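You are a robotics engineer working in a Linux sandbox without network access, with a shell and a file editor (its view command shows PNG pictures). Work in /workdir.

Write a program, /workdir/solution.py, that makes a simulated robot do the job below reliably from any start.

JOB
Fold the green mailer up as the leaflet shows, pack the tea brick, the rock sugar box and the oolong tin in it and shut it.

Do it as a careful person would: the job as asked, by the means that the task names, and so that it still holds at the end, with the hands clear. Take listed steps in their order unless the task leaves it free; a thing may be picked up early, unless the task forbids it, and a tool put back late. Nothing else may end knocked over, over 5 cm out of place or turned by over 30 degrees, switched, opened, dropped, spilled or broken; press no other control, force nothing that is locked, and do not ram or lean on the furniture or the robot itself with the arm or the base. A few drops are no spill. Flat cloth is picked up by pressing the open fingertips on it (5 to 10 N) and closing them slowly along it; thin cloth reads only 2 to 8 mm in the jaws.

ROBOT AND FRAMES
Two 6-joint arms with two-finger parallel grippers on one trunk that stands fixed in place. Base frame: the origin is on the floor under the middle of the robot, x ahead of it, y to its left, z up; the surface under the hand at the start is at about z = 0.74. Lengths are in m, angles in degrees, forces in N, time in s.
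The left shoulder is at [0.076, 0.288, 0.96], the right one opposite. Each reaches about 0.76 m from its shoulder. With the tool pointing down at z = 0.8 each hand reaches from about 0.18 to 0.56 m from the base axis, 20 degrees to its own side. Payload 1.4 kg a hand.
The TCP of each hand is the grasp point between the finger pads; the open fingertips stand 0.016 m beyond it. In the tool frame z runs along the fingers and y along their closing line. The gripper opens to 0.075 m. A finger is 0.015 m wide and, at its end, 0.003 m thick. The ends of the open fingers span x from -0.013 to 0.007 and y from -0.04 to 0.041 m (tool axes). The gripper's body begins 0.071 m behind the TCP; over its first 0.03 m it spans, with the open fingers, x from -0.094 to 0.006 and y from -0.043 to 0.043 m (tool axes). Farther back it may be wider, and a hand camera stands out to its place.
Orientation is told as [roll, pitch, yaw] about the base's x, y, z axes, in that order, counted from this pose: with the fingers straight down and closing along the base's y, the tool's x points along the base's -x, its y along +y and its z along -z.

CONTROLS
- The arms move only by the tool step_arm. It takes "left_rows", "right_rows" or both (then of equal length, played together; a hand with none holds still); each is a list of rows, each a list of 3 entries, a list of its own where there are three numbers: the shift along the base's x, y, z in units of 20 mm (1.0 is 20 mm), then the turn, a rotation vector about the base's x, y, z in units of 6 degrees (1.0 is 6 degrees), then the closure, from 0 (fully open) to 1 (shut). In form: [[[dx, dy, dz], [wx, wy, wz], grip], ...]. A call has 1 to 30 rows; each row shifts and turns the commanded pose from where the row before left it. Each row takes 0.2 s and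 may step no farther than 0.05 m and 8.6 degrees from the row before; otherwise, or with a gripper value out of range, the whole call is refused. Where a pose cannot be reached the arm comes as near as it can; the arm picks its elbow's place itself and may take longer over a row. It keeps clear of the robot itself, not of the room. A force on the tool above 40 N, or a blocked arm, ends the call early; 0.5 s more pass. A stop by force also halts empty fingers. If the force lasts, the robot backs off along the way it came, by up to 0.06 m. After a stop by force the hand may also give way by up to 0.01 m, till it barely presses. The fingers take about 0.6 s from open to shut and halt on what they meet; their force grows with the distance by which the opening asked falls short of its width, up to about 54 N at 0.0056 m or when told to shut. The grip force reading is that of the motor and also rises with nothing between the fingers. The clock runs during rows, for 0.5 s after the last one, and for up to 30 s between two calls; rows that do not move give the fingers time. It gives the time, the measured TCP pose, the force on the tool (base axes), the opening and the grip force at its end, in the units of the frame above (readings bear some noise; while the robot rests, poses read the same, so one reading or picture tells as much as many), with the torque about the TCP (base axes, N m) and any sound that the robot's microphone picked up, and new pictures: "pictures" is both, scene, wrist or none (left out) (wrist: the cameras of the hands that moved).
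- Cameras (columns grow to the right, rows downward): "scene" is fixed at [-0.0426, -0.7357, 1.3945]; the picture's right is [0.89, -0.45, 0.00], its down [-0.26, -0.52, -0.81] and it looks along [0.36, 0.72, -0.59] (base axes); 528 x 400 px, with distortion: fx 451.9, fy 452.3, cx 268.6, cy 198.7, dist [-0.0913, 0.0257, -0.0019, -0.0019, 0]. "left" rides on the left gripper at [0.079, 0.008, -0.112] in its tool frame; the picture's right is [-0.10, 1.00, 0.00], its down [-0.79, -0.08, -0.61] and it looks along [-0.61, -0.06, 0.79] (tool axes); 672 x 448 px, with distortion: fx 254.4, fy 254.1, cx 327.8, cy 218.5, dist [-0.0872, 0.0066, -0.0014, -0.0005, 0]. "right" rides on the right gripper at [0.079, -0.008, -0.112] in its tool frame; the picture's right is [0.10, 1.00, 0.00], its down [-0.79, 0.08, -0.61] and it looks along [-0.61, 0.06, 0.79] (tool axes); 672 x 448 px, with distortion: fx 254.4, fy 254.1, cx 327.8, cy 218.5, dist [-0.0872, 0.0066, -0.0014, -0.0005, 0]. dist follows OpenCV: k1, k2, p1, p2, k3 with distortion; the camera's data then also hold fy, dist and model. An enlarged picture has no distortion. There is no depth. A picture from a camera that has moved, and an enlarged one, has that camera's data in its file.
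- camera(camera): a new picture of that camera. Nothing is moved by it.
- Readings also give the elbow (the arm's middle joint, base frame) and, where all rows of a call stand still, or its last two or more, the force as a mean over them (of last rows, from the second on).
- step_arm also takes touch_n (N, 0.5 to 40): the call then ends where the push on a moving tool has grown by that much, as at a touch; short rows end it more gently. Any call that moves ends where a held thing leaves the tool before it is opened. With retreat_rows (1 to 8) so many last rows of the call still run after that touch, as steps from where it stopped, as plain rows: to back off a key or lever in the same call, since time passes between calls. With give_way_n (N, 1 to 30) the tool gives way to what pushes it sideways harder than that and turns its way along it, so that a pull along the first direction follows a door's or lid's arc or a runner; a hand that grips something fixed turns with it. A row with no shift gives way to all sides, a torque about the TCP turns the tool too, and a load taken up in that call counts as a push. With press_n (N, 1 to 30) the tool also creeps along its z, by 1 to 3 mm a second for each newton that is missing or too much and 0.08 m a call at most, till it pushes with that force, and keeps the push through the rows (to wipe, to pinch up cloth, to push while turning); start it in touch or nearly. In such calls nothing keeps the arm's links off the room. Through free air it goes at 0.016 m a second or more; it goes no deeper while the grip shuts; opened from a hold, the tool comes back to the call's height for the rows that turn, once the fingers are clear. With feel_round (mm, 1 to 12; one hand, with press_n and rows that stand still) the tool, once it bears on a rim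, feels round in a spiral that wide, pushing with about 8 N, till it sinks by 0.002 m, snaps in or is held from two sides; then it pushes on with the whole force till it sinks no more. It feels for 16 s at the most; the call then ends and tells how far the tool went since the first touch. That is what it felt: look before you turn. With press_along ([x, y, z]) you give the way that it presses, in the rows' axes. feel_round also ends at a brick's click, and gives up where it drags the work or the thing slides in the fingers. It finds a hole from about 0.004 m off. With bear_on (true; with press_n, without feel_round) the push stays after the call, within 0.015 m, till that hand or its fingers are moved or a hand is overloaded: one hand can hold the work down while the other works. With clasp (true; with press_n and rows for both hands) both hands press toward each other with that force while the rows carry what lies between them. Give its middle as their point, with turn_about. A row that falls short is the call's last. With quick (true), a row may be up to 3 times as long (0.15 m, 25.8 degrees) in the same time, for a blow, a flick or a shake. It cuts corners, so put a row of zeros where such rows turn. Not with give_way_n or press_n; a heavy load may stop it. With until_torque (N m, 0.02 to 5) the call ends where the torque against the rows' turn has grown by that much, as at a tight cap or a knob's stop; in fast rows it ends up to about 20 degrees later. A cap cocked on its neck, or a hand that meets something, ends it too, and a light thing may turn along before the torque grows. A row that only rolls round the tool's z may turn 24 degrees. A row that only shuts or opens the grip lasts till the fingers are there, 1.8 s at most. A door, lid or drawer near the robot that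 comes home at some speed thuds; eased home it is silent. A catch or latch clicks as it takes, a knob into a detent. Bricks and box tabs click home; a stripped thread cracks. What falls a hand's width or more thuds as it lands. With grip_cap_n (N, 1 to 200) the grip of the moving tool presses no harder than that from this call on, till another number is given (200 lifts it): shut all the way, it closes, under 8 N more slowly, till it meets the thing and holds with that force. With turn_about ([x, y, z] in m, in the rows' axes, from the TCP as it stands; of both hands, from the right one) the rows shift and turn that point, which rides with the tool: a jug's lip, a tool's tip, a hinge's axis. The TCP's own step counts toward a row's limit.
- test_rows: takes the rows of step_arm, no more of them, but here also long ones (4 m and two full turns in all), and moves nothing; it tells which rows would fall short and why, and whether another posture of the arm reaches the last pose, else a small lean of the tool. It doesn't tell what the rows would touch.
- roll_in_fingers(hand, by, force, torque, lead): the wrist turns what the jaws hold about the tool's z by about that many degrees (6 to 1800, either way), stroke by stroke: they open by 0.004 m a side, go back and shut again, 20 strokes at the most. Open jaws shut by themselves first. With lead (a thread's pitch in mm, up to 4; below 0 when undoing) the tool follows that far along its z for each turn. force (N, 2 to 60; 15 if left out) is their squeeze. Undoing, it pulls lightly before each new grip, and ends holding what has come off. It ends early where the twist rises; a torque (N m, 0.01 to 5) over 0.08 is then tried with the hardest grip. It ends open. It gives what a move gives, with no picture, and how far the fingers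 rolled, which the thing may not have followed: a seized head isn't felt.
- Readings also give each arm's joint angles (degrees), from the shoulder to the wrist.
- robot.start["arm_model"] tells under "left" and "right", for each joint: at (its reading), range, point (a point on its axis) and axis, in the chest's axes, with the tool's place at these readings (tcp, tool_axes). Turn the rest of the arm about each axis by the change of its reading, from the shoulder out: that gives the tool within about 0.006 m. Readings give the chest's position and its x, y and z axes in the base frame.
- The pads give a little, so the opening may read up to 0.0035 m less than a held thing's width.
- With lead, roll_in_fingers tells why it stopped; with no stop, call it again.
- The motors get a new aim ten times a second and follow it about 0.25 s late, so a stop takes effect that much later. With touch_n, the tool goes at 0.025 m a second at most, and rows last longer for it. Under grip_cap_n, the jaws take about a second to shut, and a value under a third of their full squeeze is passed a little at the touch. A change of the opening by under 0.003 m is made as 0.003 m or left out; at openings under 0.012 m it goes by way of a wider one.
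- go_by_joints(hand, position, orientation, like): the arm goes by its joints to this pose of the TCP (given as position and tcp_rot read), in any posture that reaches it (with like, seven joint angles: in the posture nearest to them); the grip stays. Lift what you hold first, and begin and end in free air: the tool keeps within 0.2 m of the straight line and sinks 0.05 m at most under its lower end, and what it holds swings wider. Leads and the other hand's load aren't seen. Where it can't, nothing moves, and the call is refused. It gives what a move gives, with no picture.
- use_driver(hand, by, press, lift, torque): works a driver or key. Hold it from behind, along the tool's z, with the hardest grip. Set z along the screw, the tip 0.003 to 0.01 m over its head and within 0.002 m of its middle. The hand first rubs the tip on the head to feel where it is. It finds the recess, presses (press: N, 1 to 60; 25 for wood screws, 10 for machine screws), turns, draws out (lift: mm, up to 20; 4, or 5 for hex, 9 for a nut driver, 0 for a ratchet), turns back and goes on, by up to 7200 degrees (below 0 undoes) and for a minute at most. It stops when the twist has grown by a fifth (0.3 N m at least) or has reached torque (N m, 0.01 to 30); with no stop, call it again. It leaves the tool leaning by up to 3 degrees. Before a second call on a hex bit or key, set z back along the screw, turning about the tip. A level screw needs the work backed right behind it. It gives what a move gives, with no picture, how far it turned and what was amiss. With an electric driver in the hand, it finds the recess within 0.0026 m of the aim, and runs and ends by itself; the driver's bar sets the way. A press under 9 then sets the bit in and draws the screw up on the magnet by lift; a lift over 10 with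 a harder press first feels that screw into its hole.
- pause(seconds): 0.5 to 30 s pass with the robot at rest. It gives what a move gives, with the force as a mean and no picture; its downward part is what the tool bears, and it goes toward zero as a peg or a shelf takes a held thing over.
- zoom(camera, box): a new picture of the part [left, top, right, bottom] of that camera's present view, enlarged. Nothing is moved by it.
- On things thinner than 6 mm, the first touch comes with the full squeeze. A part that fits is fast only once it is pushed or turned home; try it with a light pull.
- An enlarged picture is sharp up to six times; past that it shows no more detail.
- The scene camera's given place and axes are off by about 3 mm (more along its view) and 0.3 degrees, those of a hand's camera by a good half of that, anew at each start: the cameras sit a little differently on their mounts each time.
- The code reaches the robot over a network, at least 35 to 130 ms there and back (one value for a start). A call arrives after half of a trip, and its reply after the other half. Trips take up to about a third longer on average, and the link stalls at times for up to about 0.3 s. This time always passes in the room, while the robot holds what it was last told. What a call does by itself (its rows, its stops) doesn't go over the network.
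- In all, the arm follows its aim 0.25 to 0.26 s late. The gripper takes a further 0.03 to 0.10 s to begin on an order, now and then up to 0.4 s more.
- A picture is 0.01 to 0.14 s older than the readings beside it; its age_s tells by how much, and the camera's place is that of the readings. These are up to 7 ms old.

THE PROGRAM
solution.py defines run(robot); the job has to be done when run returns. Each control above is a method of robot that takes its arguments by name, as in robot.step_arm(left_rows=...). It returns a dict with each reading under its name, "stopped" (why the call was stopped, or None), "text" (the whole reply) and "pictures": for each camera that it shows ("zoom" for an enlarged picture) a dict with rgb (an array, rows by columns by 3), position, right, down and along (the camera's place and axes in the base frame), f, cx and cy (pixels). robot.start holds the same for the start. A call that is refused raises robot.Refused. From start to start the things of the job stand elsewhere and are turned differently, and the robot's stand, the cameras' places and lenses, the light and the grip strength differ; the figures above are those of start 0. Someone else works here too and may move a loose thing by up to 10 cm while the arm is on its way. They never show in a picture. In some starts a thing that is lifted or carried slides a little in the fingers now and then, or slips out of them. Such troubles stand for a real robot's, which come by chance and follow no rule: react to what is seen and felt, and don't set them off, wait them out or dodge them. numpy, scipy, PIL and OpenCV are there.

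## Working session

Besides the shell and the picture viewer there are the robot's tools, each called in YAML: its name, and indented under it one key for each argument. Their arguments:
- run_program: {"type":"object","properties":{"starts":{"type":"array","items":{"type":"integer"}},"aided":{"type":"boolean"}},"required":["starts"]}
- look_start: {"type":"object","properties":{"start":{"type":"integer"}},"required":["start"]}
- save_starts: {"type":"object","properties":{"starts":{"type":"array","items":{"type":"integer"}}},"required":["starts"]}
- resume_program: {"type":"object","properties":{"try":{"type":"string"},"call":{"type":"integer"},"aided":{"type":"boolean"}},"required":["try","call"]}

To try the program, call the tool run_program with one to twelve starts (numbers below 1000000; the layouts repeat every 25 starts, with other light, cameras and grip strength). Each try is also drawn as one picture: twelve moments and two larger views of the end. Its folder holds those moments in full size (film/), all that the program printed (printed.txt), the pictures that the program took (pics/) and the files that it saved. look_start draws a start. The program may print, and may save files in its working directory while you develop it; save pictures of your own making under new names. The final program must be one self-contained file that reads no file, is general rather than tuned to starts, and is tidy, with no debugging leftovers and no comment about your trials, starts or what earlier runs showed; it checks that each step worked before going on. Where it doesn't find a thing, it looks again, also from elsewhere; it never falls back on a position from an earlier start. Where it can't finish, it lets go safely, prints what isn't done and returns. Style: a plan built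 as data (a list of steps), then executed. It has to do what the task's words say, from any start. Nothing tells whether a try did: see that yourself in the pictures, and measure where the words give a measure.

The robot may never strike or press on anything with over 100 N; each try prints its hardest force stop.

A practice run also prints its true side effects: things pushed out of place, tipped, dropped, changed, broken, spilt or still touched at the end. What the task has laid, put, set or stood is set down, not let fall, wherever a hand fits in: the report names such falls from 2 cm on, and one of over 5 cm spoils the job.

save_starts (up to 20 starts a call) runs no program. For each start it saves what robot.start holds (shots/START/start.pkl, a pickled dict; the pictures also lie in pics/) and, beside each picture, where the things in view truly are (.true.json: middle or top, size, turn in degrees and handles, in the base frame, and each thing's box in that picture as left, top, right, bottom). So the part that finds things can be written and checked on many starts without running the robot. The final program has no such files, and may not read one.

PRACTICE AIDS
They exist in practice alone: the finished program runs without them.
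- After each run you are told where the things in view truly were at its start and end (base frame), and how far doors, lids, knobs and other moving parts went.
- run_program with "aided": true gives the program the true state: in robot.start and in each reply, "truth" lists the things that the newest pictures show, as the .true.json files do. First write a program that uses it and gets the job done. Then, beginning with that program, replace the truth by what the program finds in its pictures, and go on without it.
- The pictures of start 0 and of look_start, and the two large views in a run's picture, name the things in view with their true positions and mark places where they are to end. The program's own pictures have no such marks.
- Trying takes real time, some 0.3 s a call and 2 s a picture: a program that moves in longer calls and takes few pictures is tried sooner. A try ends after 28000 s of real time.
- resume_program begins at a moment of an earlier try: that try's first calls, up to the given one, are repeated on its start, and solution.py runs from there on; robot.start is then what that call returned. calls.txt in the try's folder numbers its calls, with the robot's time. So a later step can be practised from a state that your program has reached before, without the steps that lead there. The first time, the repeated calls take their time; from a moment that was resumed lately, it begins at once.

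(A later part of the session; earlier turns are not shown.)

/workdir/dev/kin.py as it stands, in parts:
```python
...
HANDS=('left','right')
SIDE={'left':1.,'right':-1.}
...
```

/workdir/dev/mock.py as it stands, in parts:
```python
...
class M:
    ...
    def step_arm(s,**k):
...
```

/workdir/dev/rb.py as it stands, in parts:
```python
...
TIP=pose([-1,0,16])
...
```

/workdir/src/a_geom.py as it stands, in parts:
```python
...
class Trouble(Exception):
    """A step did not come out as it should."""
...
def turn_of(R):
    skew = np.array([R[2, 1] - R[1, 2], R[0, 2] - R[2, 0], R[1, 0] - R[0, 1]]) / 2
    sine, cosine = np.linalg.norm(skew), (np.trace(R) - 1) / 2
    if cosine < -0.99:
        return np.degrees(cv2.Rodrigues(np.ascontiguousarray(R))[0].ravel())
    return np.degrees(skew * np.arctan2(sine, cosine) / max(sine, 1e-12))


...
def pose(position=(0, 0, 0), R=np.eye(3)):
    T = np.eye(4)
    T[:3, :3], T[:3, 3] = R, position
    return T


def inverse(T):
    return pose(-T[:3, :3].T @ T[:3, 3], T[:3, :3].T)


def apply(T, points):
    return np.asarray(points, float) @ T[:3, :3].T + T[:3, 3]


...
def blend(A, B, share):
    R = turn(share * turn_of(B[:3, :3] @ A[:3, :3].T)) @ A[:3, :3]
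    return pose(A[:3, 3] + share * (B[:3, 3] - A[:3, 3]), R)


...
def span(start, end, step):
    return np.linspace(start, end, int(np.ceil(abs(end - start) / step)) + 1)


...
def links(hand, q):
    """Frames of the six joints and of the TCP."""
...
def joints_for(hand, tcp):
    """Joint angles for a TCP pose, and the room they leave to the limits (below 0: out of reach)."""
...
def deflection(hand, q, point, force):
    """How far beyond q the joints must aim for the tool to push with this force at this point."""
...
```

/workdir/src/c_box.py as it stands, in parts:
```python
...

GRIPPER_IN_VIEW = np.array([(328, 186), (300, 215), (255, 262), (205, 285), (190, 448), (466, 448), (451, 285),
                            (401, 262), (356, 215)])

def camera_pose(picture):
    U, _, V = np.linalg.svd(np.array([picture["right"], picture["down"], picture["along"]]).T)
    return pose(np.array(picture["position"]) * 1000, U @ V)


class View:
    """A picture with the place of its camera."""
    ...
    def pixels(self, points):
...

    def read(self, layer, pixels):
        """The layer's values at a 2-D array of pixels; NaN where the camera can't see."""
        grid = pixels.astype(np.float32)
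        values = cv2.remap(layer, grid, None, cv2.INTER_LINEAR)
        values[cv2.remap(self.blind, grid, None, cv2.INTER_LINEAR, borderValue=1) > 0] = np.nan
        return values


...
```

```bash
cd /workdir; cat dev/kin.py; cat dev/cal2.py; cat dev/e9.py dev/e10.py dev/e11.py; cat dev/mock.py dev/mont.py
```

```text
import numpy as np, json, pickle, cv2, time
from scipy.spatial.transform import Rotation as Rot
from scipy.optimize import least_squares
from scipy import ndimage
from PIL import Image
np.set_printoptions(precision=1,suppress=True,linewidth=200)
HANDS=('left','right')
SIDE={'left':1.,'right':-1.}
R0=np.diag([-1.,1,-1])
def rotv(v):
    return cv2.Rodrigues(np.radians(np.asarray(v,float)))[0]
def logr(R): return Rot.from_matrix(R).as_rotvec(degrees=True)
def Rx(a): return rotv([a,0,0])
def Ry(a): return rotv([0,a,0])
def Rz(a): return rotv([0,0,a])
def rpy(r,p,y): return Rz(y)@Ry(p)@Rx(r)@R0
def pose(p,R=np.eye(3)):
    T=np.eye(4);T[:3,:3]=R;T[:3,3]=p;return T
def inv(T): return pose(-T[:3,:3].T@T[:3,3],T[:3,:3].T)
def app(T,P): return np.asarray(P,float)@T[:3,:3].T+T[:3,3]
QLO=np.array([-148,-88,2,-88,2,-118.]);QHI=np.array([173,118,175,88,178,118.])
def frames(h,q):
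    s=SIDE[h]
    F=[pose([60,300*s,960],Rz(-s*q[0]))]
    for p,R in (([20,0,0],Ry(q[1])),([0,0,264],Ry(q[2]-90)),([245,0,60],Ry(q[3]-90)),([0,0,-74],Rx(s*(q[4]-90))),([0,0,0],Rz(s*q[5])),([-44,0,-166.3],R0)):
        F.append(F[-1]@pose(p,R))
    return F
def fk(h,q): return frames(h,q)[-1]
def ik(h,T):
    s=SIDE[h];R=T[:3,:3]
    W=app(T,[-44,0,-166.3])-[60,300*s,960]
    a=np.degrees(np.arctan2(W[1],W[0]))
    M=Rz(-a)@R@R0
    phi=np.arctan2(M[0,2],M[2,2]); d5=np.degrees(np.arcsin(np.clip(-M[1,2],-1,1))); d6=np.degrees(np.arctan2(M[1,0],M[1,1]))
    u=np.hypot(W[0],W[1])-20+74*np.sin(phi); w=W[2]+74*np.cos(phi)
    l2=np.hypot(245,60);r=np.hypot(u,w)
    c=(r*r-264**2-l2**2)/(2*264*l2)
    e=np.arccos(np.clip(c,-1,1))
    q2=np.degrees(np.arctan2(u,w)-np.arctan2(l2*np.sin(e),264+l2*np.cos(e)))
    q3=np.degrees(e+np.arctan2(60,245))
    q=np.array([-s*a,q2,q3,np.degrees(phi)+180-q2-q3,90+s*d5,s*d6])
    m=min((q-QLO).min(),(QHI-q).min(),(516-r)/2)
    return q,m
def joints(rep,h): return np.array(rep[h+'_joint angles'])[[0,1,3,4,5,6]]
def meas(rep,h): return pose(np.array(rep[h+'_position'])*1e3,rpy(*rep[h+'_tcp_rot']))
def campose(c):
    R=np.array([c['right'],c['down'],c['along']]).T
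    U,_,V=np.linalg.svd(R)
    return pose(np.array(c['position'])*1e3,U@V)
def pix(c,Pc):
    z=np.maximum(Pc[...,2],1.);x=Pc[...,0]/z;y=Pc[...,1]/z
    if c.get('dist') is not None:
        k1,k2,p1,p2,k3=c['dist'];r=np.minimum(x*x+y*y,3.5);k=1+k1*r+k2*r*r
        x,y=x*k+2*p1*x*y+p2*(r+2*x*x),y*k+p1*(r+2*y*y)+2*p2*x*y
    return np.stack([c['f']*x+c['cx'],c.get('fy',c['f'])*y+c['cy']],-1)
HALF=[(0,-107),(7,-109.5),(10.5,-117.6),(94.8,-117.6),(94.8,-116),(125.5,-114),(150.6,-99.5),(150.6,-66),(147,-63),(120,-62.5),(120,-60.5),(157.4,-60.5),(157.4,-56.8),(220.7,-53.3),
 (220.7,53.3),(157.4,56.8),(157.4,60.5),(120,60.5),(120,62.5),(147,63),(150.8,66),(150.8,99),(126.5,113),(96,115),(96,117.3),(88,118),(93.8,120.3),(105.5,126),(113,131.7),(127,149),(137.3,168.3),(137.3,208.3),(88.5,225.7),(88.5,232.4),(83.3,232.6),(83.3,262),(80,273),(72,281.5),(60.5,284.3),(0,284.3)]
OUT=np.array(HALF+[(-x,y) for x,y in HALF[-2:0:-1]],float)
def outline(step=4):
    P=[];N=[]
    for a,b in zip(OUT,np.roll(OUT,-1,0)):
        L=np.linalg.norm(b-a)
        if L<9: continue
        t=(b-a)/L
        for s in np.arange(3,L-2.5,step):
            p=a+t*s
            if abs(p[0])>218 and 17<abs(p[1])<46: continue
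            if 110<abs(p[0])<153 and 59<abs(p[1])<64: continue
            P.append([*p,2.7]);N.append([t[1],-t[0],0])
    return np.array(P),np.array(N)
def green(rgb):
    a=rgb.astype(np.float32);return a[...,1]-0.6*a[...,0]-0.4*a[...,2]
def samp(im,u): return cv2.remap(im,u[...,0].astype(np.float32),u[...,1].astype(np.float32),cv2.INTER_LINEAR,borderMode=cv2.BORDER_CONSTANT,borderValue=np.nan)
def fit_flat(c,T,reach=(25,14,7,4,3)):
    """T: blank->camera"""
    P,N=outline();g=cv2.GaussianBlur(green(c['rgb']),(0,0),0.7);lum=c['rgb'].astype(np.float32).mean(2)
    for r in reach:
        u=pix(c,app(T,P));n=pix(c,app(T,P+N))-u
        t=pix(c,app(T,P+N[:,[1,0,2]]*[-1,1,0]))-u;t/=np.linalg.norm(t,axis=1)[:,None]+1e-9
        n-=t*(n*t).sum(1)[:,None];n/=np.linalg.norm(n,axis=1)[:,None]+1e-9
        s=np.arange(-r-6,r+6.1,0.5)
        U=u[:,None]+s[None,:,None]*n[:,None]
        G=samp(g,U);Lm=samp(lum,U)
        D=np.nan_to_num(-ndimage.gaussian_filter1d(G,2,axis=1,order=1))
        D[:,:12]=0;D[:,-12:]=0
        k=D.argmax(1).clip(12,len(s)-13);i=np.arange(len(k))
        gi=G[i,k-6];go=G[i,k+6]
        ok=(gi-go>10)&(Lm[i,k+10]>1.1*Lm[i,k-6])&(app(T,P)[:,2]>30)&(k>12)&(k<len(s)-13)
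        a,b,cc=D[i,k-1],D[i,k],D[i,k+1]
        off=s[k]+0.25*(a-cc)/np.minimum(a-2*b+cc,-1e-6)
        Q=(u+off[:,None]*n)[ok];Pk=P[ok];nk=n[ok]
        if ok.sum()<20: return None
        f=lambda x:((pix(c,app(T@pose(x[:3],rotv(x[3:])),Pk))-Q)*nk).sum(1)
        o=least_squares(f,np.zeros(6),loss='cauchy',f_scale=max(r/5,0.5))
        T=T@pose(o.x[:3],rotv(o.x[3:]))
    return T,(Pk,Q,nk),np.median(abs(o.fun)),np.linalg.inv(o.jac.T@o.jac+1e-9*np.eye(6))
def jac(h,q,p=None):
    F=frames(h,q);s=SIDE[h];p=F[-1][:3,3] if p is None else p
    A=np.array([F[j][:3,k]*g for j,(k,g) in enumerate(zip([2,1,1,1,0,2],[-s,1,1,1,s,s]))])
    return np.vstack([np.cross(A,p-np.array([f[:3,3] for f in F[:6]])).T/1e3,A.T])
exec(open('dev/cal1.py').read().split('for s in (0,4,21)')[0])
for s in (0,4,21):
    B,D=pickle.load(open(f'dev/cal{s}.pkl','rb'))
    for h in HANDS:
        d=[x for x in D if x['h']==h and x['res']<0.4]
        pq=np.array([0,0,90,90,90,0])
        for x in d: x['q']=ik(h,x['M'])[0];x['g']=grav(h,x['q']);x['dir']=np.sign(x['q']-pq);pq=x['q']
        for mode in ('off','off+dir','off+dir+g','off+dir+g+geo','off+dir+g+harm'):
            def T(x,p):
                dq=p[:6].copy()
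                if '+g' in mode: dq[1:5]+=p[15:19]*x['g'][1:5]
                if 'dir' in mode: dq+=p[19:25]*x['dir']
                if 'harm' in mode: dq+=p[25:31]*np.sin(np.radians(x['q']-[40,40,80,45,90,0]))+p[31:37]*(np.cos(np.radians(x['q']-[40,40,80,45,90,0]))-1)
                F=frames(h,x['q']+dq)
                E=F[-1]
                if 'geo' in mode:
                    for j in range(5,-1,-1):
                        G=F[j]@pose(p[25+6*j:28+6*j],rotv(p[28+6*j:31+6*j]/3))@inv(F[j]);E=G@E
                return E@x['X']@pose(p[6:9],rotv(p[9:12]))
            def f(p,rep=False):
                Bb=B@pose([p[12],p[13],0],Rz(p[14]));r=[]
                for x in d:
                    if rep:
                        E=inv(Bb@inv(x['T'])@inv(x['X']))@T(x,p)@inv(x['X'])
                        r.append(np.r_[E[:3,3],logr(E[:3,:3])*3])
                    else:
                        E=inv(x['T'])@inv(T(x,p))@Bb
                        r.append(np.linalg.cholesky(np.linalg.inv(x['cov']*9+np.diag([.04]*3+[.002]*3))).T@np.r_[E[:3,3],logr(E[:3,:3])])
                if rep: return np.array(r)
                return np.r_[np.ravel(r),p[6:9]/3,p[9:12]/.3,p[12:15]/.5,p[15:]*.7]
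            o=least_squares(f,np.zeros(61 if 'geo' in mode else 37 if 'harm' in mode else 25))
            r=f(o.x,True)
            print(s,h,mode,'%.0f'%o.cost,'rms',r.std(0),'off',o.x[:6],'cam',o.x[6:9],'g',o.x[15:19],'dir',o.x[19:25],o.x[25:31] if 'harm' in mode else '')
def run(robot):
    b=Rb(robot,OFF21);b.B=pose([501,-67,740],Rz(2));reB(b)
    P=lambda x,y,z,R:b.B@pose([x,y,z],R)
    b.quiet=True
    b.pt['right']=np.array([0,37.5,0])
    x=-60;pt=-12;V=22
    G=lambda z,r:P(x,-47.5,z,Rx(r)@Ry(pt)@rpy(0,0,0))@pose([0,-37.5,0])
    b.go(right=G(25,0),hold=1,g={'right':0})
    b.go(right=G(1,0),hold=1,v=8)
    b.go(right=(G(1,0),[0,0,-V]),hold=1)
    b.go(right=(G(1,0),[0,0,-V]),g={'right':1},hold=5,grip_cap_n=15)
    b.B=pose([-40,0,0])@b.B
    b.quiet=False
    b.go(right=(G(1,0),[-6,0,-V]),v=10,hold=1)
    b.go(right=(G(1,-20),[0,0,-V]),w=4)
    b.go(right=(G(1,-42),[0,0,-V]),w=4,hold=1)
    wpic(b,'right','w0')
    b.go(right=(G(1,-15),[0,0,-V]),w=5)
    b.go(right=(G(1,-15),[0,0,-3]),g={'right':0})
    b.go(right=G(60,0))
    reB(b)
    b.pt['right']=np.zeros(3)
    G=lambda y,z,r,w=37.5:P(x,y,z,Rx(r)@Ry(pt)@rpy(0,0,0))@pose([0,w,0])
    b.quiet=True
    b.go(right=G(-135,50,50),g={'right':0},grip_cap_n=200)
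    b.go(right=G(-120,15,50),hold=1,v=15)
    b.go(right=G(-92,8,50),hold=1,v=8)
    b.quiet=False
    wpic(b,'right','w1')
    def arc(a,V,rad=30):
        t=np.radians(a);return (G(-59-rad*np.cos(t),1+rad*np.sin(t),90-a,0),[0,0,-V])
    b.play({'right':[(G(-92+9*s,8+13*s,50,37.5*(1-s)),s,np.zeros(3)) for s in np.linspace(.1,1,10)]},hold=2)
    wpic(b,'right','w2')
    if b.last['right_gripper_width']<0.0004: return
    for A in (90,115,135):
        b.go(right=[arc(a,2+a/14) for a in np.arange(45,A+1,10 if A>90 else 5)],hold=2)
        print(b.last['right_wrist_torque'],b.last['right_finger_force'])
        b.go(right=[arc(a,2) for a in np.arange(A,A*.55-5,-5)],hold=2)
        print(b.last['right_wrist_torque'])
    b.go(right=b.aim['right'],g={'right':.3},hold=2)
    b.go(right=b.aim['right']@pose([0,0,-50]),hold=1)
    b.save()
def run(robot):
    b=Rb(robot,OFF21);b.B=pose([480,-69,740],Rz(1));reB(b)
    P=lambda x,y,z,R:b.B@pose([x,y,z],R)
    b.quiet=True
    x=-45;pt=-12
    G=lambda y,z,r:P(x,y,z,Rx(r)@Ry(pt)@rpy(0,0,0))
    RH=Rx(-22)@Ry(-8)@rpy(0,0,0);H=P(-45,50,0,RH)
    b.go(right=G(-150,60,55),left=P(-45,50,90,RH),g={'right':1,'left':1},grip_cap_n=200)
    b.go(right=G(-130,10,55),left=P(-45,50,15,RH),hold=1,v=20)
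    b.go(left=H,v=8,hold=1)
    b.go(left=(H,[0,0,-20]),right=G(-125,3,55),hold=1)
    b.go(right=G(-98,3,55),hold=1,v=6)
    b.quiet=False
    def arc(a,Ft,rad=42):
        t=np.radians(a);e=np.array([-np.cos(t),np.sin(t)]);n=np.array([np.sin(t),np.cos(t)]);p=np.array([-59,1.3])+rad*e-3*n
        return (G(*p,np.interp(a,[60,150],[55,0])),[0,*(Ft*n)])
    for A in (60,90,120,150,175):
        aa=np.r_[np.arange(A*.4,A,8),A]
        f=lambda a:max(0,min((a-A*.4)*.25,(7+.42*a)*.25))
        b.go(right=[arc(a,f(a)) for a in aa],left=[(H,[0,-.6*f(a)*np.sin(np.radians(a)),-20]) for a in aa],hold=2,w=8)
        b.go(right=[arc(a,f(a)*.7) for a in aa[::-1]]+[arc(A*.4-8,0)],left=[(H,[0,-.4*f(a)*np.sin(np.radians(a)),-20]) for a in aa[::-1]],hold=2,w=8)
        if b.last['stopped']: break
    wpic(b,'right','w0')
    b.save()
def run(robot):
    b=Rb(robot,OFF21);b.B=pose([480,-67,740],Rz(-1));reB(b)
    b.go(right=b.aim['right'],left=b.aim['left'])
    b.go(right=b.B@pose([0,-20,15])@inv(b.B)@b.aim['right'],v=10,hold=2)
    b.go(right=b.B@pose([0,-50,40])@inv(b.B)@b.aim['right'],left=pose([0,0,60])@b.aim['left'],v=20,hold=2)
    wpic(b,'right','w0',(128,0,528,300))
    for i in range(2): print(b.angles(b.r.pause(seconds=20)))
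import sys,pickle,numpy as np
ns={};exec(open('/workdir/solution.py').read(),ns);globals().update(ns)
class M:
    def __init__(s,k):
        s.start=pickle.load(open(f'/workdir/shots/{k}/start.pkl','rb'));s.T={h:meas(s.start,h) for h in HANDS};s.m={h:99 for h in HANDS};s.wx={h:999 for h in HANDS};s.d=999
    def rep(s):
        r=dict(s.start)
        for h in HANDS:
            r[h+'_position']=s.T[h][:3,3]/1e3;r[h+'_tcp_rot']=Rot.from_matrix(s.T[h][:3,:3]@R0).as_euler('xyz',degrees=True)
        r['pictures']=dict(r['pictures'],zoom=r['pictures']['scene'])
        return r
    def step_arm(s,**k):
        for i in range(30):
            for h in HANDS:
                R=k.get(h+'_rows',[])
                if i<len(R):
                    d,w,g=R[i];s.T[h]=pose(s.T[h][:3,3]+20*np.array(d),rotv(6*np.array(w))@s.T[h][:3,:3])
                    q,m=ik(h,s.T[h]);s.m[h]=min(s.m[h],m);s.wx[h]=min(s.wx[h],frames(h,q)[3][0,3])
            s.d=min(s.d,np.linalg.norm(app(s.T['left'],[-44,0,-120])-app(s.T['right'],[-44,0,-120])))
        return s.rep()
    def __getattr__(s,n): return lambda **k:s.rep()
import os;os.chdir('/tmp')
m=M(int(sys.argv[1]))
import io,contextlib
o=io.StringIO()
with contextlib.redirect_stdout(o): run(m)
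print(*[l for l in o.getvalue().split('\n') if 'LIMIT' in l][::5][:8],sep='\n')
print('margin',m.m,'wrist x',m.wx,'hands apart',m.d)
import sys
from PIL import Image
def mont(files,out='/workdir/view/a.png',cols=3,scale=1):
    ims=[Image.open(f).convert('RGB') for f in files]
    ims=[i.resize((int(i.width*scale),int(i.height*scale)),Image.LANCZOS) for i in ims]
    w=max(i.width for i in ims);h=max(i.height for i in ims)
    W=Image.new('RGB',(w*min(cols,len(ims)),h*((len(ims)+cols-1)//cols)))
    for k,i in enumerate(ims): W.paste(i,(w*(k%cols),h*(k//cols)))
    W.save(out)
if __name__=='__main__':
    mont(sys.argv[3:],cols=int(sys.argv[1]),scale=float(sys.argv[2]))
```

View /workdir/start0/pics/000_scene.png

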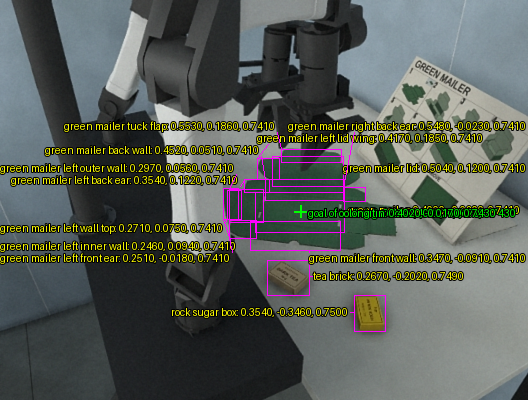

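```bash
cd /workdir; cat > src/b_rig.py <<'EOF'
# ---------------------------------------------------------------- the grippers' shape, from between the fingertips

def slab(*sections):
    """Corners of a convex part, from its cross-sections (z, least x, most x, least y, most y)."""
    return np.array([(x, y, z) for z, x0, x1, y0, y1 in sections for x in (x0, x1) for y in (y0, y1)], float)


def filled(corners):
    points = [a + share * (b - a) for a in corners for b in corners for share in np.linspace(0, 0.5, 5)]
    _, first = np.unique(np.round(np.array(points) / 16), axis=0, return_index=True)
    return np.vstack([corners, np.array(points)[first]])


FINGER = [slab((0, -6, 6, 0, 2.5), (-26, -27, 6, 0, 7), (-53, -49, 7, 0, 15)),
          slab((-53, -49, 7, 0, 15), (-73, -95, 8, 0, 22), (-86, -95, 8, 0, 24))]
PALM = [slab((-86, -99, 9, -43, 43), (-109, -99, 9, -43, 43)), slab((-109, -72, -12, -30, 30), (-215, -72, -12, -30, 30)),
        slab((-120, -12, 105, -22, 22), (-155, -12, 105, -22, 22))]
FINGER_POINTS, PALM_POINTS = (np.vstack([filled(part) for part in parts]) for parts in (FINGER, PALM))
CAMERA_PLACE, CAMERA_TILT = np.array([80, 0, -128]), 17
CUBE = slab((-1, -1, 1, -1, 1), (1, -1, 1, -1, 1))


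def jaws(finger, opening):
    return [(finger + [0, opening / 2, 0]) * [1, s, 1] for s in (1, -1)]


def tool(roll=0, pitch=0, yaw=0):
    """The tool's axes, turned by yaw about the upright, then leant by pitch about y and by roll about x."""
    return rx(roll) @ ry(pitch) @ rz(yaw) @ DOWN


def looking_at(target, axes, distance):
    """The fingertip pose from which the hand's camera has the target in the free part of its picture."""
    sight = np.array([-sin(CAMERA_TILT), 0, cos(CAMERA_TILT)])
    return pose(target - axes @ (CAMERA_PLACE + distance * sight), axes)


# ---------------------------------------------------------------- the arms

OPEN, SHUT = 0.0, 1.0
Way = namedtuple("Way", "tip push grip", defaults=((0, 0, 0), None))


def closure(opening):
    return float(np.clip(1 - opening / FULL_OPEN, OPEN, SHUT))


class Hand:
    """One arm. Its poses are the true ones of the point between the fingertips."""

    def __init__(self, name, reply):
        self.name, self.side = name, SIDE[name]
        self.offset, self.mount, self.sag = np.zeros(6), np.eye(4), np.zeros(6)
        self.read(reply)
        self.grip = closure(self.opening)
        self.restart()

    def read(self, reply):
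        roll, pitch, yaw = reply[self.name + "_tcp_rot"]
        self.reading = pose(1000 * np.array(reply[self.name + "_position"]), rz(yaw) @ ry(pitch) @ rx(roll) @ DOWN)
        self.q = joints_for(self.name, self.reading)[0]
        self.opening = 1000 * reply[self.name + "_gripper_width"]

    def restart(self):
        """Go on from where the arm stands, as the robot does after a stop."""
        self.command, self.aim, self.push = self.reading, self.tip, np.zeros(3)
        self.goal, self.lean = self.q + self.offset, np.zeros(6)

    @property
    def tip(self):
        return self.tip_at(self.q + self.offset)

    def tip_at(self, q):
        return links(self.name, q)[-1] @ TIP

    def joints(self, tip):
        return joints_for(self.name, tip @ inverse(TIP))[0]

    def room(self, tip):
        """How far the arm is from its limits, and its wrist from the robot's body, at this pose."""
        wrist = apply(tip, [-43, 0, -182])
        return min(joints_for(self.name, tip @ inverse(TIP))[1],
                   max(wrist[0] - 205, abs(wrist[1]) - 330) / 3)

    def points(self, tip, opening=None):
        """Points all over the gripper."""
        opening = self.opening if opening is None else opening
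        return apply(tip, np.vstack(jaws(FINGER_POINTS, opening) + [PALM_POINTS]))

    def parts(self):
        """Corners of the convex parts of the gripper, and of the arm behind it."""
        frames = links(self.name, self.q + self.offset)
        gripper = [jaw for part in FINGER for jaw in jaws(part, self.opening)] + PALM
        arm = [np.vstack([apply(F, CUBE * 42) for F in frames[k:k + 2]]) for k in (1, 2, 3)]
        return [apply(self.tip, part) for part in gripper] + arm

    def row(self, way):
        """The row for step_arm. It aims beyond the pose by what friction, sag and the push take from the soft joints."""
        q = self.joints(way.tip)
        self.lean = np.clip(self.lean + (q - self.goal) / 0.1, -1, 1)
        self.goal, self.aim, self.push, self.grip = q, way.tip, way.push, way.grip
        bent = deflection(self.name, q, way.tip[:3, 3], way.push)
        before = self.command
        self.command = links(self.name, q - self.offset + self.sag + self.lean * JOINT_STICK + bent)[-1]
        return [((self.command - before)[:3, 3] / 20).tolist(),
                (turn_of(self.command[:3, :3] @ before[:3, :3].T) / 6).tolist(), float(way.grip)]

    def complete(self, ways):
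        """The ways with every push and grip filled in, after the present one."""
        out = [Way(self.aim, self.push, self.grip)]
        for way in ways if isinstance(ways, list) else [ways]:
            way = way if isinstance(way, Way) else Way(way)
            out.append(Way(way.tip, np.array(way.push, float), out[-1].grip if way.grip is None else way.grip))
        return out


class Rig:
    """Both arms and the cameras."""

    def __init__(self, robot):
        self.robot = robot
        self.left, self.right = self.hands = [Hand(name, robot.start) for name in HANDS]
        self.obstacles = np.zeros((0, 3))
        self.sounds = ""

    def other(self, hand):
        return self.right if hand is self.left else self.left

    def note(self, reply):
        for hand in self.hands:
            hand.read(reply)
        self.sounds += " ".join(str(value) for key, value in reply.items() if "sound" in key and value)

    def move(self, paths, pace=30, rest=0, may_stop=False, **options):
        """Take the hands through their ways in step, pace mm a row. Gives the reason if the robot stopped."""
        paths = {hand: hand.complete(ways) for hand, ways in paths.items()}
        count = max(map(len, paths.values()))
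        paths = {hand: ways + ways[-1:] * (count - len(ways)) for hand, ways in paths.items()}
        steps = []
        for k in range(1, count):
            legs = {hand: ways[k - 1:k + 1] for hand, ways in paths.items()}
            rows = max(max(np.sum(gap(a.tip, b.tip) / np.array([np.inf, 5.5])), gap(a.tip, b.tip)[0] / pace, 1)
                       + np.linalg.norm(b.push - a.push) / 4 for a, b in legs.values())
            for share in np.linspace(0, 1, int(np.ceil(rows - 0.05)) + 1)[1:]:
                steps.append({hand: Way(blend(a.tip, b.tip, share), a.push + share * (b.push - a.push), b.grip)
                              for hand, (a, b) in legs.items()})
        steps += steps[-1:] * rest
        if min(hand.room(way.tip) for step in steps for hand, way in step.items()) < 0:
            raise Trouble("a pose is out of reach")
        for first in range(0, len(steps), 30):
            rows = {hand.name + "_rows": [hand.row(step[hand]) for step in steps[first:first + 30]] for hand in paths}
            stop = self.send(rows, options)
            if stop:
                for hand in paths:
                    hand.restart()
                if may_stop:
                    return stop
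                raise Trouble(f"the arm stopped: {stop}")
        return None

    def send(self, rows, options):
        try:
            reply = self.robot.step_arm(pictures="none", **rows, **options)
        except self.robot.Refused as refusal:
            return str(refusal)
        self.note(reply)
        return reply["stopped"] or next((str(value) for key, value in reply.items() if "reach" in key), None)

    def settle(self, *hands, within=0.7):
        """In free air: take up the sag of the joints till the fingertips are at their aim."""
        for _ in range(3):
            off = [hand for hand in hands if gap(hand.tip, hand.aim)[0] > within]
            if not off:
                return
            for hand in off:
                reached = hand.q + hand.offset
                hand.sag += np.clip(hand.goal - reached, -1, 1) * np.where(abs(hand.lean) > 0.9, 0.8, 0.3)
                hand.goal = reached
            self.move({hand: hand.aim for hand in off}, rest=1)

    def set_grip(self, hand, grip, cap=200):
        rows = int(np.ceil(abs(grip - hand.grip) * (3 if cap == 200 else 6))) + 1
        return self.move({hand: Way(hand.aim, hand.push, grip)}, rest=rows, may_stop=True, grip_cap_n=cap)

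    def travel(self, hand, goal, grip=None, load=np.zeros((0, 3))):
        """Go through free air: up, across and down, no higher than it takes to keep clear of everything."""
        if hand.room(goal) < 0:
            raise Trouble("a pose is out of reach")
        other = self.other(hand)
        things = cKDTree(np.vstack([self.obstacles, other.points(other.tip)]))
        opening = max(hand.opening, 0 if grip is None else FULL_OPEN * (1 - grip))

        def clearance(tip):
            points = np.vstack([hand.points(tip, opening), apply(tip, load)])
            apart = np.linalg.norm(apply(tip, [-43, 0, -140]) - apply(other.aim, [-43, 0, -140])) - 125
            return min(things.query(points, distance_upper_bound=60)[0].min(), points[:, 2].min() - TABLE, apart)

        def raised(tip, level):
            return pose([*tip[:2, 3], max(tip[2, 3], level)], tip[:3, :3])

        needed = np.array([clearance(hand.aim) - 4, 28, clearance(goal) - 4]).clip(max=28)
        routes = []
        for level in TABLE + np.array([0, 50, 90, 140, 200, 260, 310]):
            a, b = raised(hand.aim, level), raised(goal, level)
            qa, qb = hand.joints(a), hand.joints(b)
            across = [hand.tip_at(qa + s * (qb - qa)) for s in span(0, 1, 4 / (abs(qb - qa).max() + 4))]
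            legs = [[blend(p, q, s) for s in span(0, 1, 25 / (gap(p, q)[0] + 25))] for p, q in ((hand.aim, a), (b, goal))]
            if min(hand.room(tip) for tip in across + legs[0] + legs[1]) < 0:
                continue
            shares = np.linspace(0, 1, len(across))
            wanted = np.minimum(28, np.minimum(needed[0] + 120 * shares, needed[2] + 120 * shares[::-1]))
            spare = min(min(clearance(tip) - need for tip, need in zip(across, wanted)),
                        *(clearance(tip) - need for leg, need in zip(legs, needed[::2]) for tip in leg))
            routes.append((min(spare, 0), -level, [a, a] + across[1:] + [b, goal]))
            if spare >= 0:
                break
        if not routes or max(routes)[0] < -14:
            raise Trouble(f"the {hand.name} hand has no free way")
        route = max(routes)[2]
        self.move({hand: [route[0]] + [Way(tip, grip=grip) for tip in route[1:]]}, pace=36, rest=1,
                  **({} if grip is None else {"grip_cap_n": 200}))

    def view(self, hand=None, doubt=(1.5, 0.3)):
        """A picture from this hand's camera, or from the scene camera, with the arms in it masked."""
        camera = hand.name if hand else "scene"
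        reply = self.robot.camera(camera=camera)
        self.note(reply)
        picture = reply["pictures"][camera]
        where = camera_pose(picture)
        if hand:
            where = hand.tip @ inverse(hand.reading @ TIP) @ where @ hand.mount
        view = View(picture, where, doubt if hand else (4, 0.3))
        for arm in self.hands:
            view.hide(arm.parts()[:5] if arm is hand else arm.parts())
        return view


EOF
python3 - <<'EOF'
import re
s=open('/workdir/src/c_box.py').read()
a=s.index('GRIPPER_IN_VIEW');b=s.index('def camera_pose')
s=s[:a]+s[b:]
s=s.replace('''    def read(self, layer, pixels):''','''    def hide(self, parts):
        """Mask what these convex parts cover."""
        for corners in parts:
            points = (corners[:, None] + np.linspace(0, 0.5, 3)[:, None, None, None] * (corners - corners[:, None])).reshape(-1, 3)
            points = points[apply(inverse(self.pose), points)[:, 2] > 25]
            if len(points):
                outline = cv2.convexHull(np.round(self.pixels(points)).clip(-3000, 3000).astype(np.int32))
                cv2.fillConvexPoly(self.blind, outline, 1)
                cv2.polylines(self.blind, [outline], True, 1, 7)

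    def read(self, layer, pixels):''')
open('/workdir/src/c_box.py','w').write(s)
EOF
grep -h '"green mailer"' -A8 shots/3/pics/000_scene.true.json | head -5; python3 - <<'EOF'
import json,glob,pickle
import numpy as np
for k in range(25):
    T={}
    for f in glob.glob(f'/workdir/shots/{k}/pics/*.true.json'):
        t=json.load(open(f)); t=t['things'] if isinstance(t,dict) else t
        for x in t: T[x['name']]=x
    s=pickle.load(open(f'/workdir/shots/{k}/start.pkl','rb'))
    m=T.get('green mailer')
    f=lambda n:(tuple(int(round(v*1000)) for v in T[n]['centre'][:2]),int(T[n].get('yaw',0))) if n in T else None
    print(k,f('green mailer'),m and m['centre'][2],f('tea brick'),f('rock sugar box'),f('oolong tin'),[ (n,f(n)) for n in T if 'mailer' not in n and n not in('tea brick','rock sugar box','oolong tin') and 'centre' in T[n]],np.round(np.array(s['pictures']['scene']['position'])*1000).astype(int))
print(T['green mailer'],T['green mailer lid'],T['tea brick'])
print([k for k in s if k not in('pictures','arm_model','text')])
EOF
grep -rn "sound\|heard" runs/*/calls.txt runs/*/printed.txt | head -3
```

```text
{"time_s": 0.0, "things": [{"name": "green mailer", "centre": [0.333, -0.035, 0.741], "size": [0.196, 0.118, 0.003], "yaw": -59.0, "tilt": 0, "foot_top_z": [0.74, 0.743], "box": [193, 198, 279, 253]}, {"name": "tea brick", "centre": [0.303, -0.259, 0.749], "size": [0.07, 0.045, 0.018], "yaw": -54.0, "tilt": 0, "foot_top_z": [0.74, 0.758], "box": [243, 271, 279, 300]}, {"name": "green mailer inside", "top": [0.337, -0.033, 0.743], "size": [0.152, 0.091], "yaw": -59.0}, {"name": "rock sugar box", "centre": [0.617, -0.127, 0.75], "size": [0.066, 0.042, 0.02], "yaw": -76.0, "tilt": 0, "foot_top_z": [0.74, 0.76], "box": [331, 200, 359, 223]}, {"name": "oolong tin",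 "centre": [0.358, 0.308, 0.75], "size": [0.053, 0.053, 0.021], "yaw": 122.0, "tilt": 0, "foot_top_z": [0.74, 0.761], "box": [197, 143, 209, 158]}, {"name": "green mailer right front ear", "centre": [0.321, -0.183, 0.741], "handles": [[0.335, -0.199, 0.741]], "moves": "turns", "axis": [-0.86, -0.51, 0.0], "pivot": [0.306, -0.162, 0.741], "now": -0.0, "shut_open": [90.0, 0.0], "box": [240, 253, 269, 271]}, {"name": "green mailer right wall top", "centre": [0.415, -0.172, 0.741], "moves": "turns", "axis": [-0.86, -0.51, 0.0], "pivot": [0.414, -0.169, 0.741], "now": 0.0, "shut_open": [90.0, 0.0], "box": [274, 234, 299, 262]}, {"name": "green mailer right outer wall", "centre": [0.399, -0.144, 0.741], "moves": "turns", "axis": [-0.86, -0.51, 0.0], "pivot": [0.384, -0.119, 0.741], "now": -0.0, "shut_open": [90.0, 0.0], "box": [253, 224, 298, 263]}, {"name": "green mailer right inner wall", "centre": [0.432, -0.199, 0.741], "handles": [[0.442, -0.217, 0.741]], "moves": "turns", "axis": [-0.86, -0.51, 0.0], "pivot": [0.417, -0.175, 0.741], "now": 0.0, "shut_open": [90.0, 0.0], "box": [275, 235, 317, 271]}, {"name": "green mailer left outer wall", "centre": [0.268, 0.075, 0.741], "moves": "turns", "axis": [0.86, 0.51, 0.0], "pivot": [0.283, 0.05, 0.741], "now": -0.0, "shut_open": [90.0, 0.0], "box": [181, 190, 220, 223]}, {"name": "green mailer left wall top", "centre": [0.251, 0.102, 0.741], "moves": "turns", "axis": [0.86, 0.51, 0.0], "pivot": [0.253, 0.099, 0.741], "now": 0.0, "shut_open": [90.0, 0.0], "box": [181, 190, 203, 210]}, {"name": "green mailer left inner wall", "centre": [0.235, 0.13, 0.741], "handles": [[0.224, 0.147, 0.741]], "moves": "turns", "axis": [0.86, 0.51, 0.0], "pivot": [0.249, 0.105, 0.741], "now": 0.0, "shut_open": [90.0, 0.0], "box": [181, 184, 201, 207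]}, {"name": "green mailer left front ear", "centre": [0.197, 0.024, 0.741], "handles": [[0.189, 0.044, 0.741]], "moves": "turns", "axis": [0.86, 0.51, 0.0], "pivot": [0.208, 0.001, 0.741], "now": -0.0, "shut_open": [90.0, 0.0], "box": [179, 217, 193, 235]}, {"name": "green mailer front wall", "centre": [0.258, -0.08, 0.741], "moves": "turns", "axis": [-0.51, 0.86, 0.0], "pivot": [0.283, -0.065, 0.741], "now": 0.0, "shut_open": [90.0, 0.0], "box": [181, 223, 252, 266]}, {"name": "green mailer left back ear", "centre": [0.345, 0.114, 0.741], "handles": [[0.331, 0.129, 0.741]], "moves": "turns", "axis": [0.86, 0.51, 0.0], "pivot": [0.361, 0.092, 0.741], "now": 0.0, "shut_open": [90.0, 0.0], "box": [208, 184, 233, 198]}, {"name": "green mailer right back ear", "centre": [0.47, -0.094, 0.741], "handles": [[0.477, -0.114, 0.741]], "moves": "turns", "axis": [-0.86, -0.51, 0.0], "pivot": [0.458, -0.071, 0.741], "now": 0.0, "shut_open": [90.0, 0.0], "box": [279, 212, 303, 231]}]}
0 ((400, -20), -37) 0.741 ((267, -202), -67) ((354, -346), 63) ((271, 373), -1) [] [ -43 -736 1394]
1 ((440, -79), 1) 0.741 ((369, -382), -7) ((478, -285), -161) ((355, 316), 75) [] [ -222 -1258  1856]
2 ((373, 136), -124) 0.741 ((568, -159), -163) ((437, -325), 177) ((417, 387), 107) [] [ 201  516 1640]
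3 ((333, -35), -59) 0.741 ((303, -259), -54) ((617, -127), -76) ((358, 308), 122) [] [   3 -923 1651]
4 ((446, 29), -128) 0.741 ((437, -287), -113) ((363, -252), 88) ((494, 299), -98) [] [ 381  556 1598]
5 ((377, -43), -78) 0.741 ((302, -269), 37) ((480, -301), -15) ((312, 277), 112) [] [  13 -948 1645]
6 ((406, -4), -107) 0.741 ((388, -309), -31) ((511, -383), 25) ((313, 193), -149) [] [ 302  248 1730]
7 ((363, 63), -88) 0.741 ((432, -210), -64) ((558, -197), 8) ((446, 309), -52) [] [ 284 -122 1762]
8 ((512, -31), 64) 0.741 ((487, -304), 40) ((629, -330), 55) ((509, 254), 13) [] [ 381 -789 1326]
9 ((407, -121), 46) 0.741 ((253, -483), 114) ((342, -539), -129) ((388, 177), 48) [] [ -35  283 1698]
10 ((506, -41), 45) 0.741 ((427, -316), 25) ((437, -512), 30) ((579, 237), -28) [] [  46 -662 1509]
11 ((522, 44), 131) 0.741 ((416, -421), -141) ((409, -306), 76) ((494, 278), -25) [] [ 255 -629 1599]
12 ((436, -62), -20) 0.741 ((296, -271), 143) ((453, -312), -87) ((360, 334), -117) [] [ 144 -991 1643]
13 ((446, -67), -168) 0.741 ((294, -229), 18) ((522, -408), -117) ((327, 201), -40) [] [  -18 -1077  1646]
14 ((548, 28), 107) 0.741 ((394, -370), -131) ((568, -237), -9) ((360, 180), -128) [] [ -198 -1394  1850]
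15 ((461, -22), -44) 0.741 ((340, -262), 70) ((603, -291), 100) ((339, 242), -99) [] [  75 -885 1714]
16 ((442, -153), 155) 0.741 ((260, -452), 82) ((539, -464), -132) ((409, 247), -137) [] [ -65 -987 1769]
17 ((404, -38), -138) 0.741 ((320, -328), 63) ((447, -344), 16) ((413, 443), -146) [] [   36 -1139  2106]
18 ((556, 166), 119) 0.741 ((461, -232), 132) ((353, -258), 75) ((487, 450), 0) [] [ -52 -744 2257]
19 ((470, 36), -160) 0.741 ((388, -351), 93) ((477, -402), -62) ((354, 263), -151) [] [ 279 -815 1415]
20 ((387, 25), -178) 0.741 ((554, -354), 33) ((374, -383), -19) ((314, 211), 109) [] [  98 -795 1362]
21 ((492, -70), 2) 0.741 ((368, -311), -57) ((500, -269), 40) ((342, 217), -101) [] [ 252 -774 1446]
22 ((460, 82), -33) 0.741 ((331, -412), -42) ((460, -351), -151) ((333, 331), 96) [] [ -56 -197 2155]
23 ((543, -89), 94) 0.741 ((528, -390), 16) ((425, -316), -23) ((487, 207), 97) [] [ 157 -835 1227]
24 ((373, -167), -84) 0.741 ((636, -333), 62) ((321, -464), -94) ((360, 150), -103) [] [ 134 -887 1394]Traceback (most recent call last):
  File "<stdin>", line 12, in <module>
KeyError: 'green mailer lid'
```

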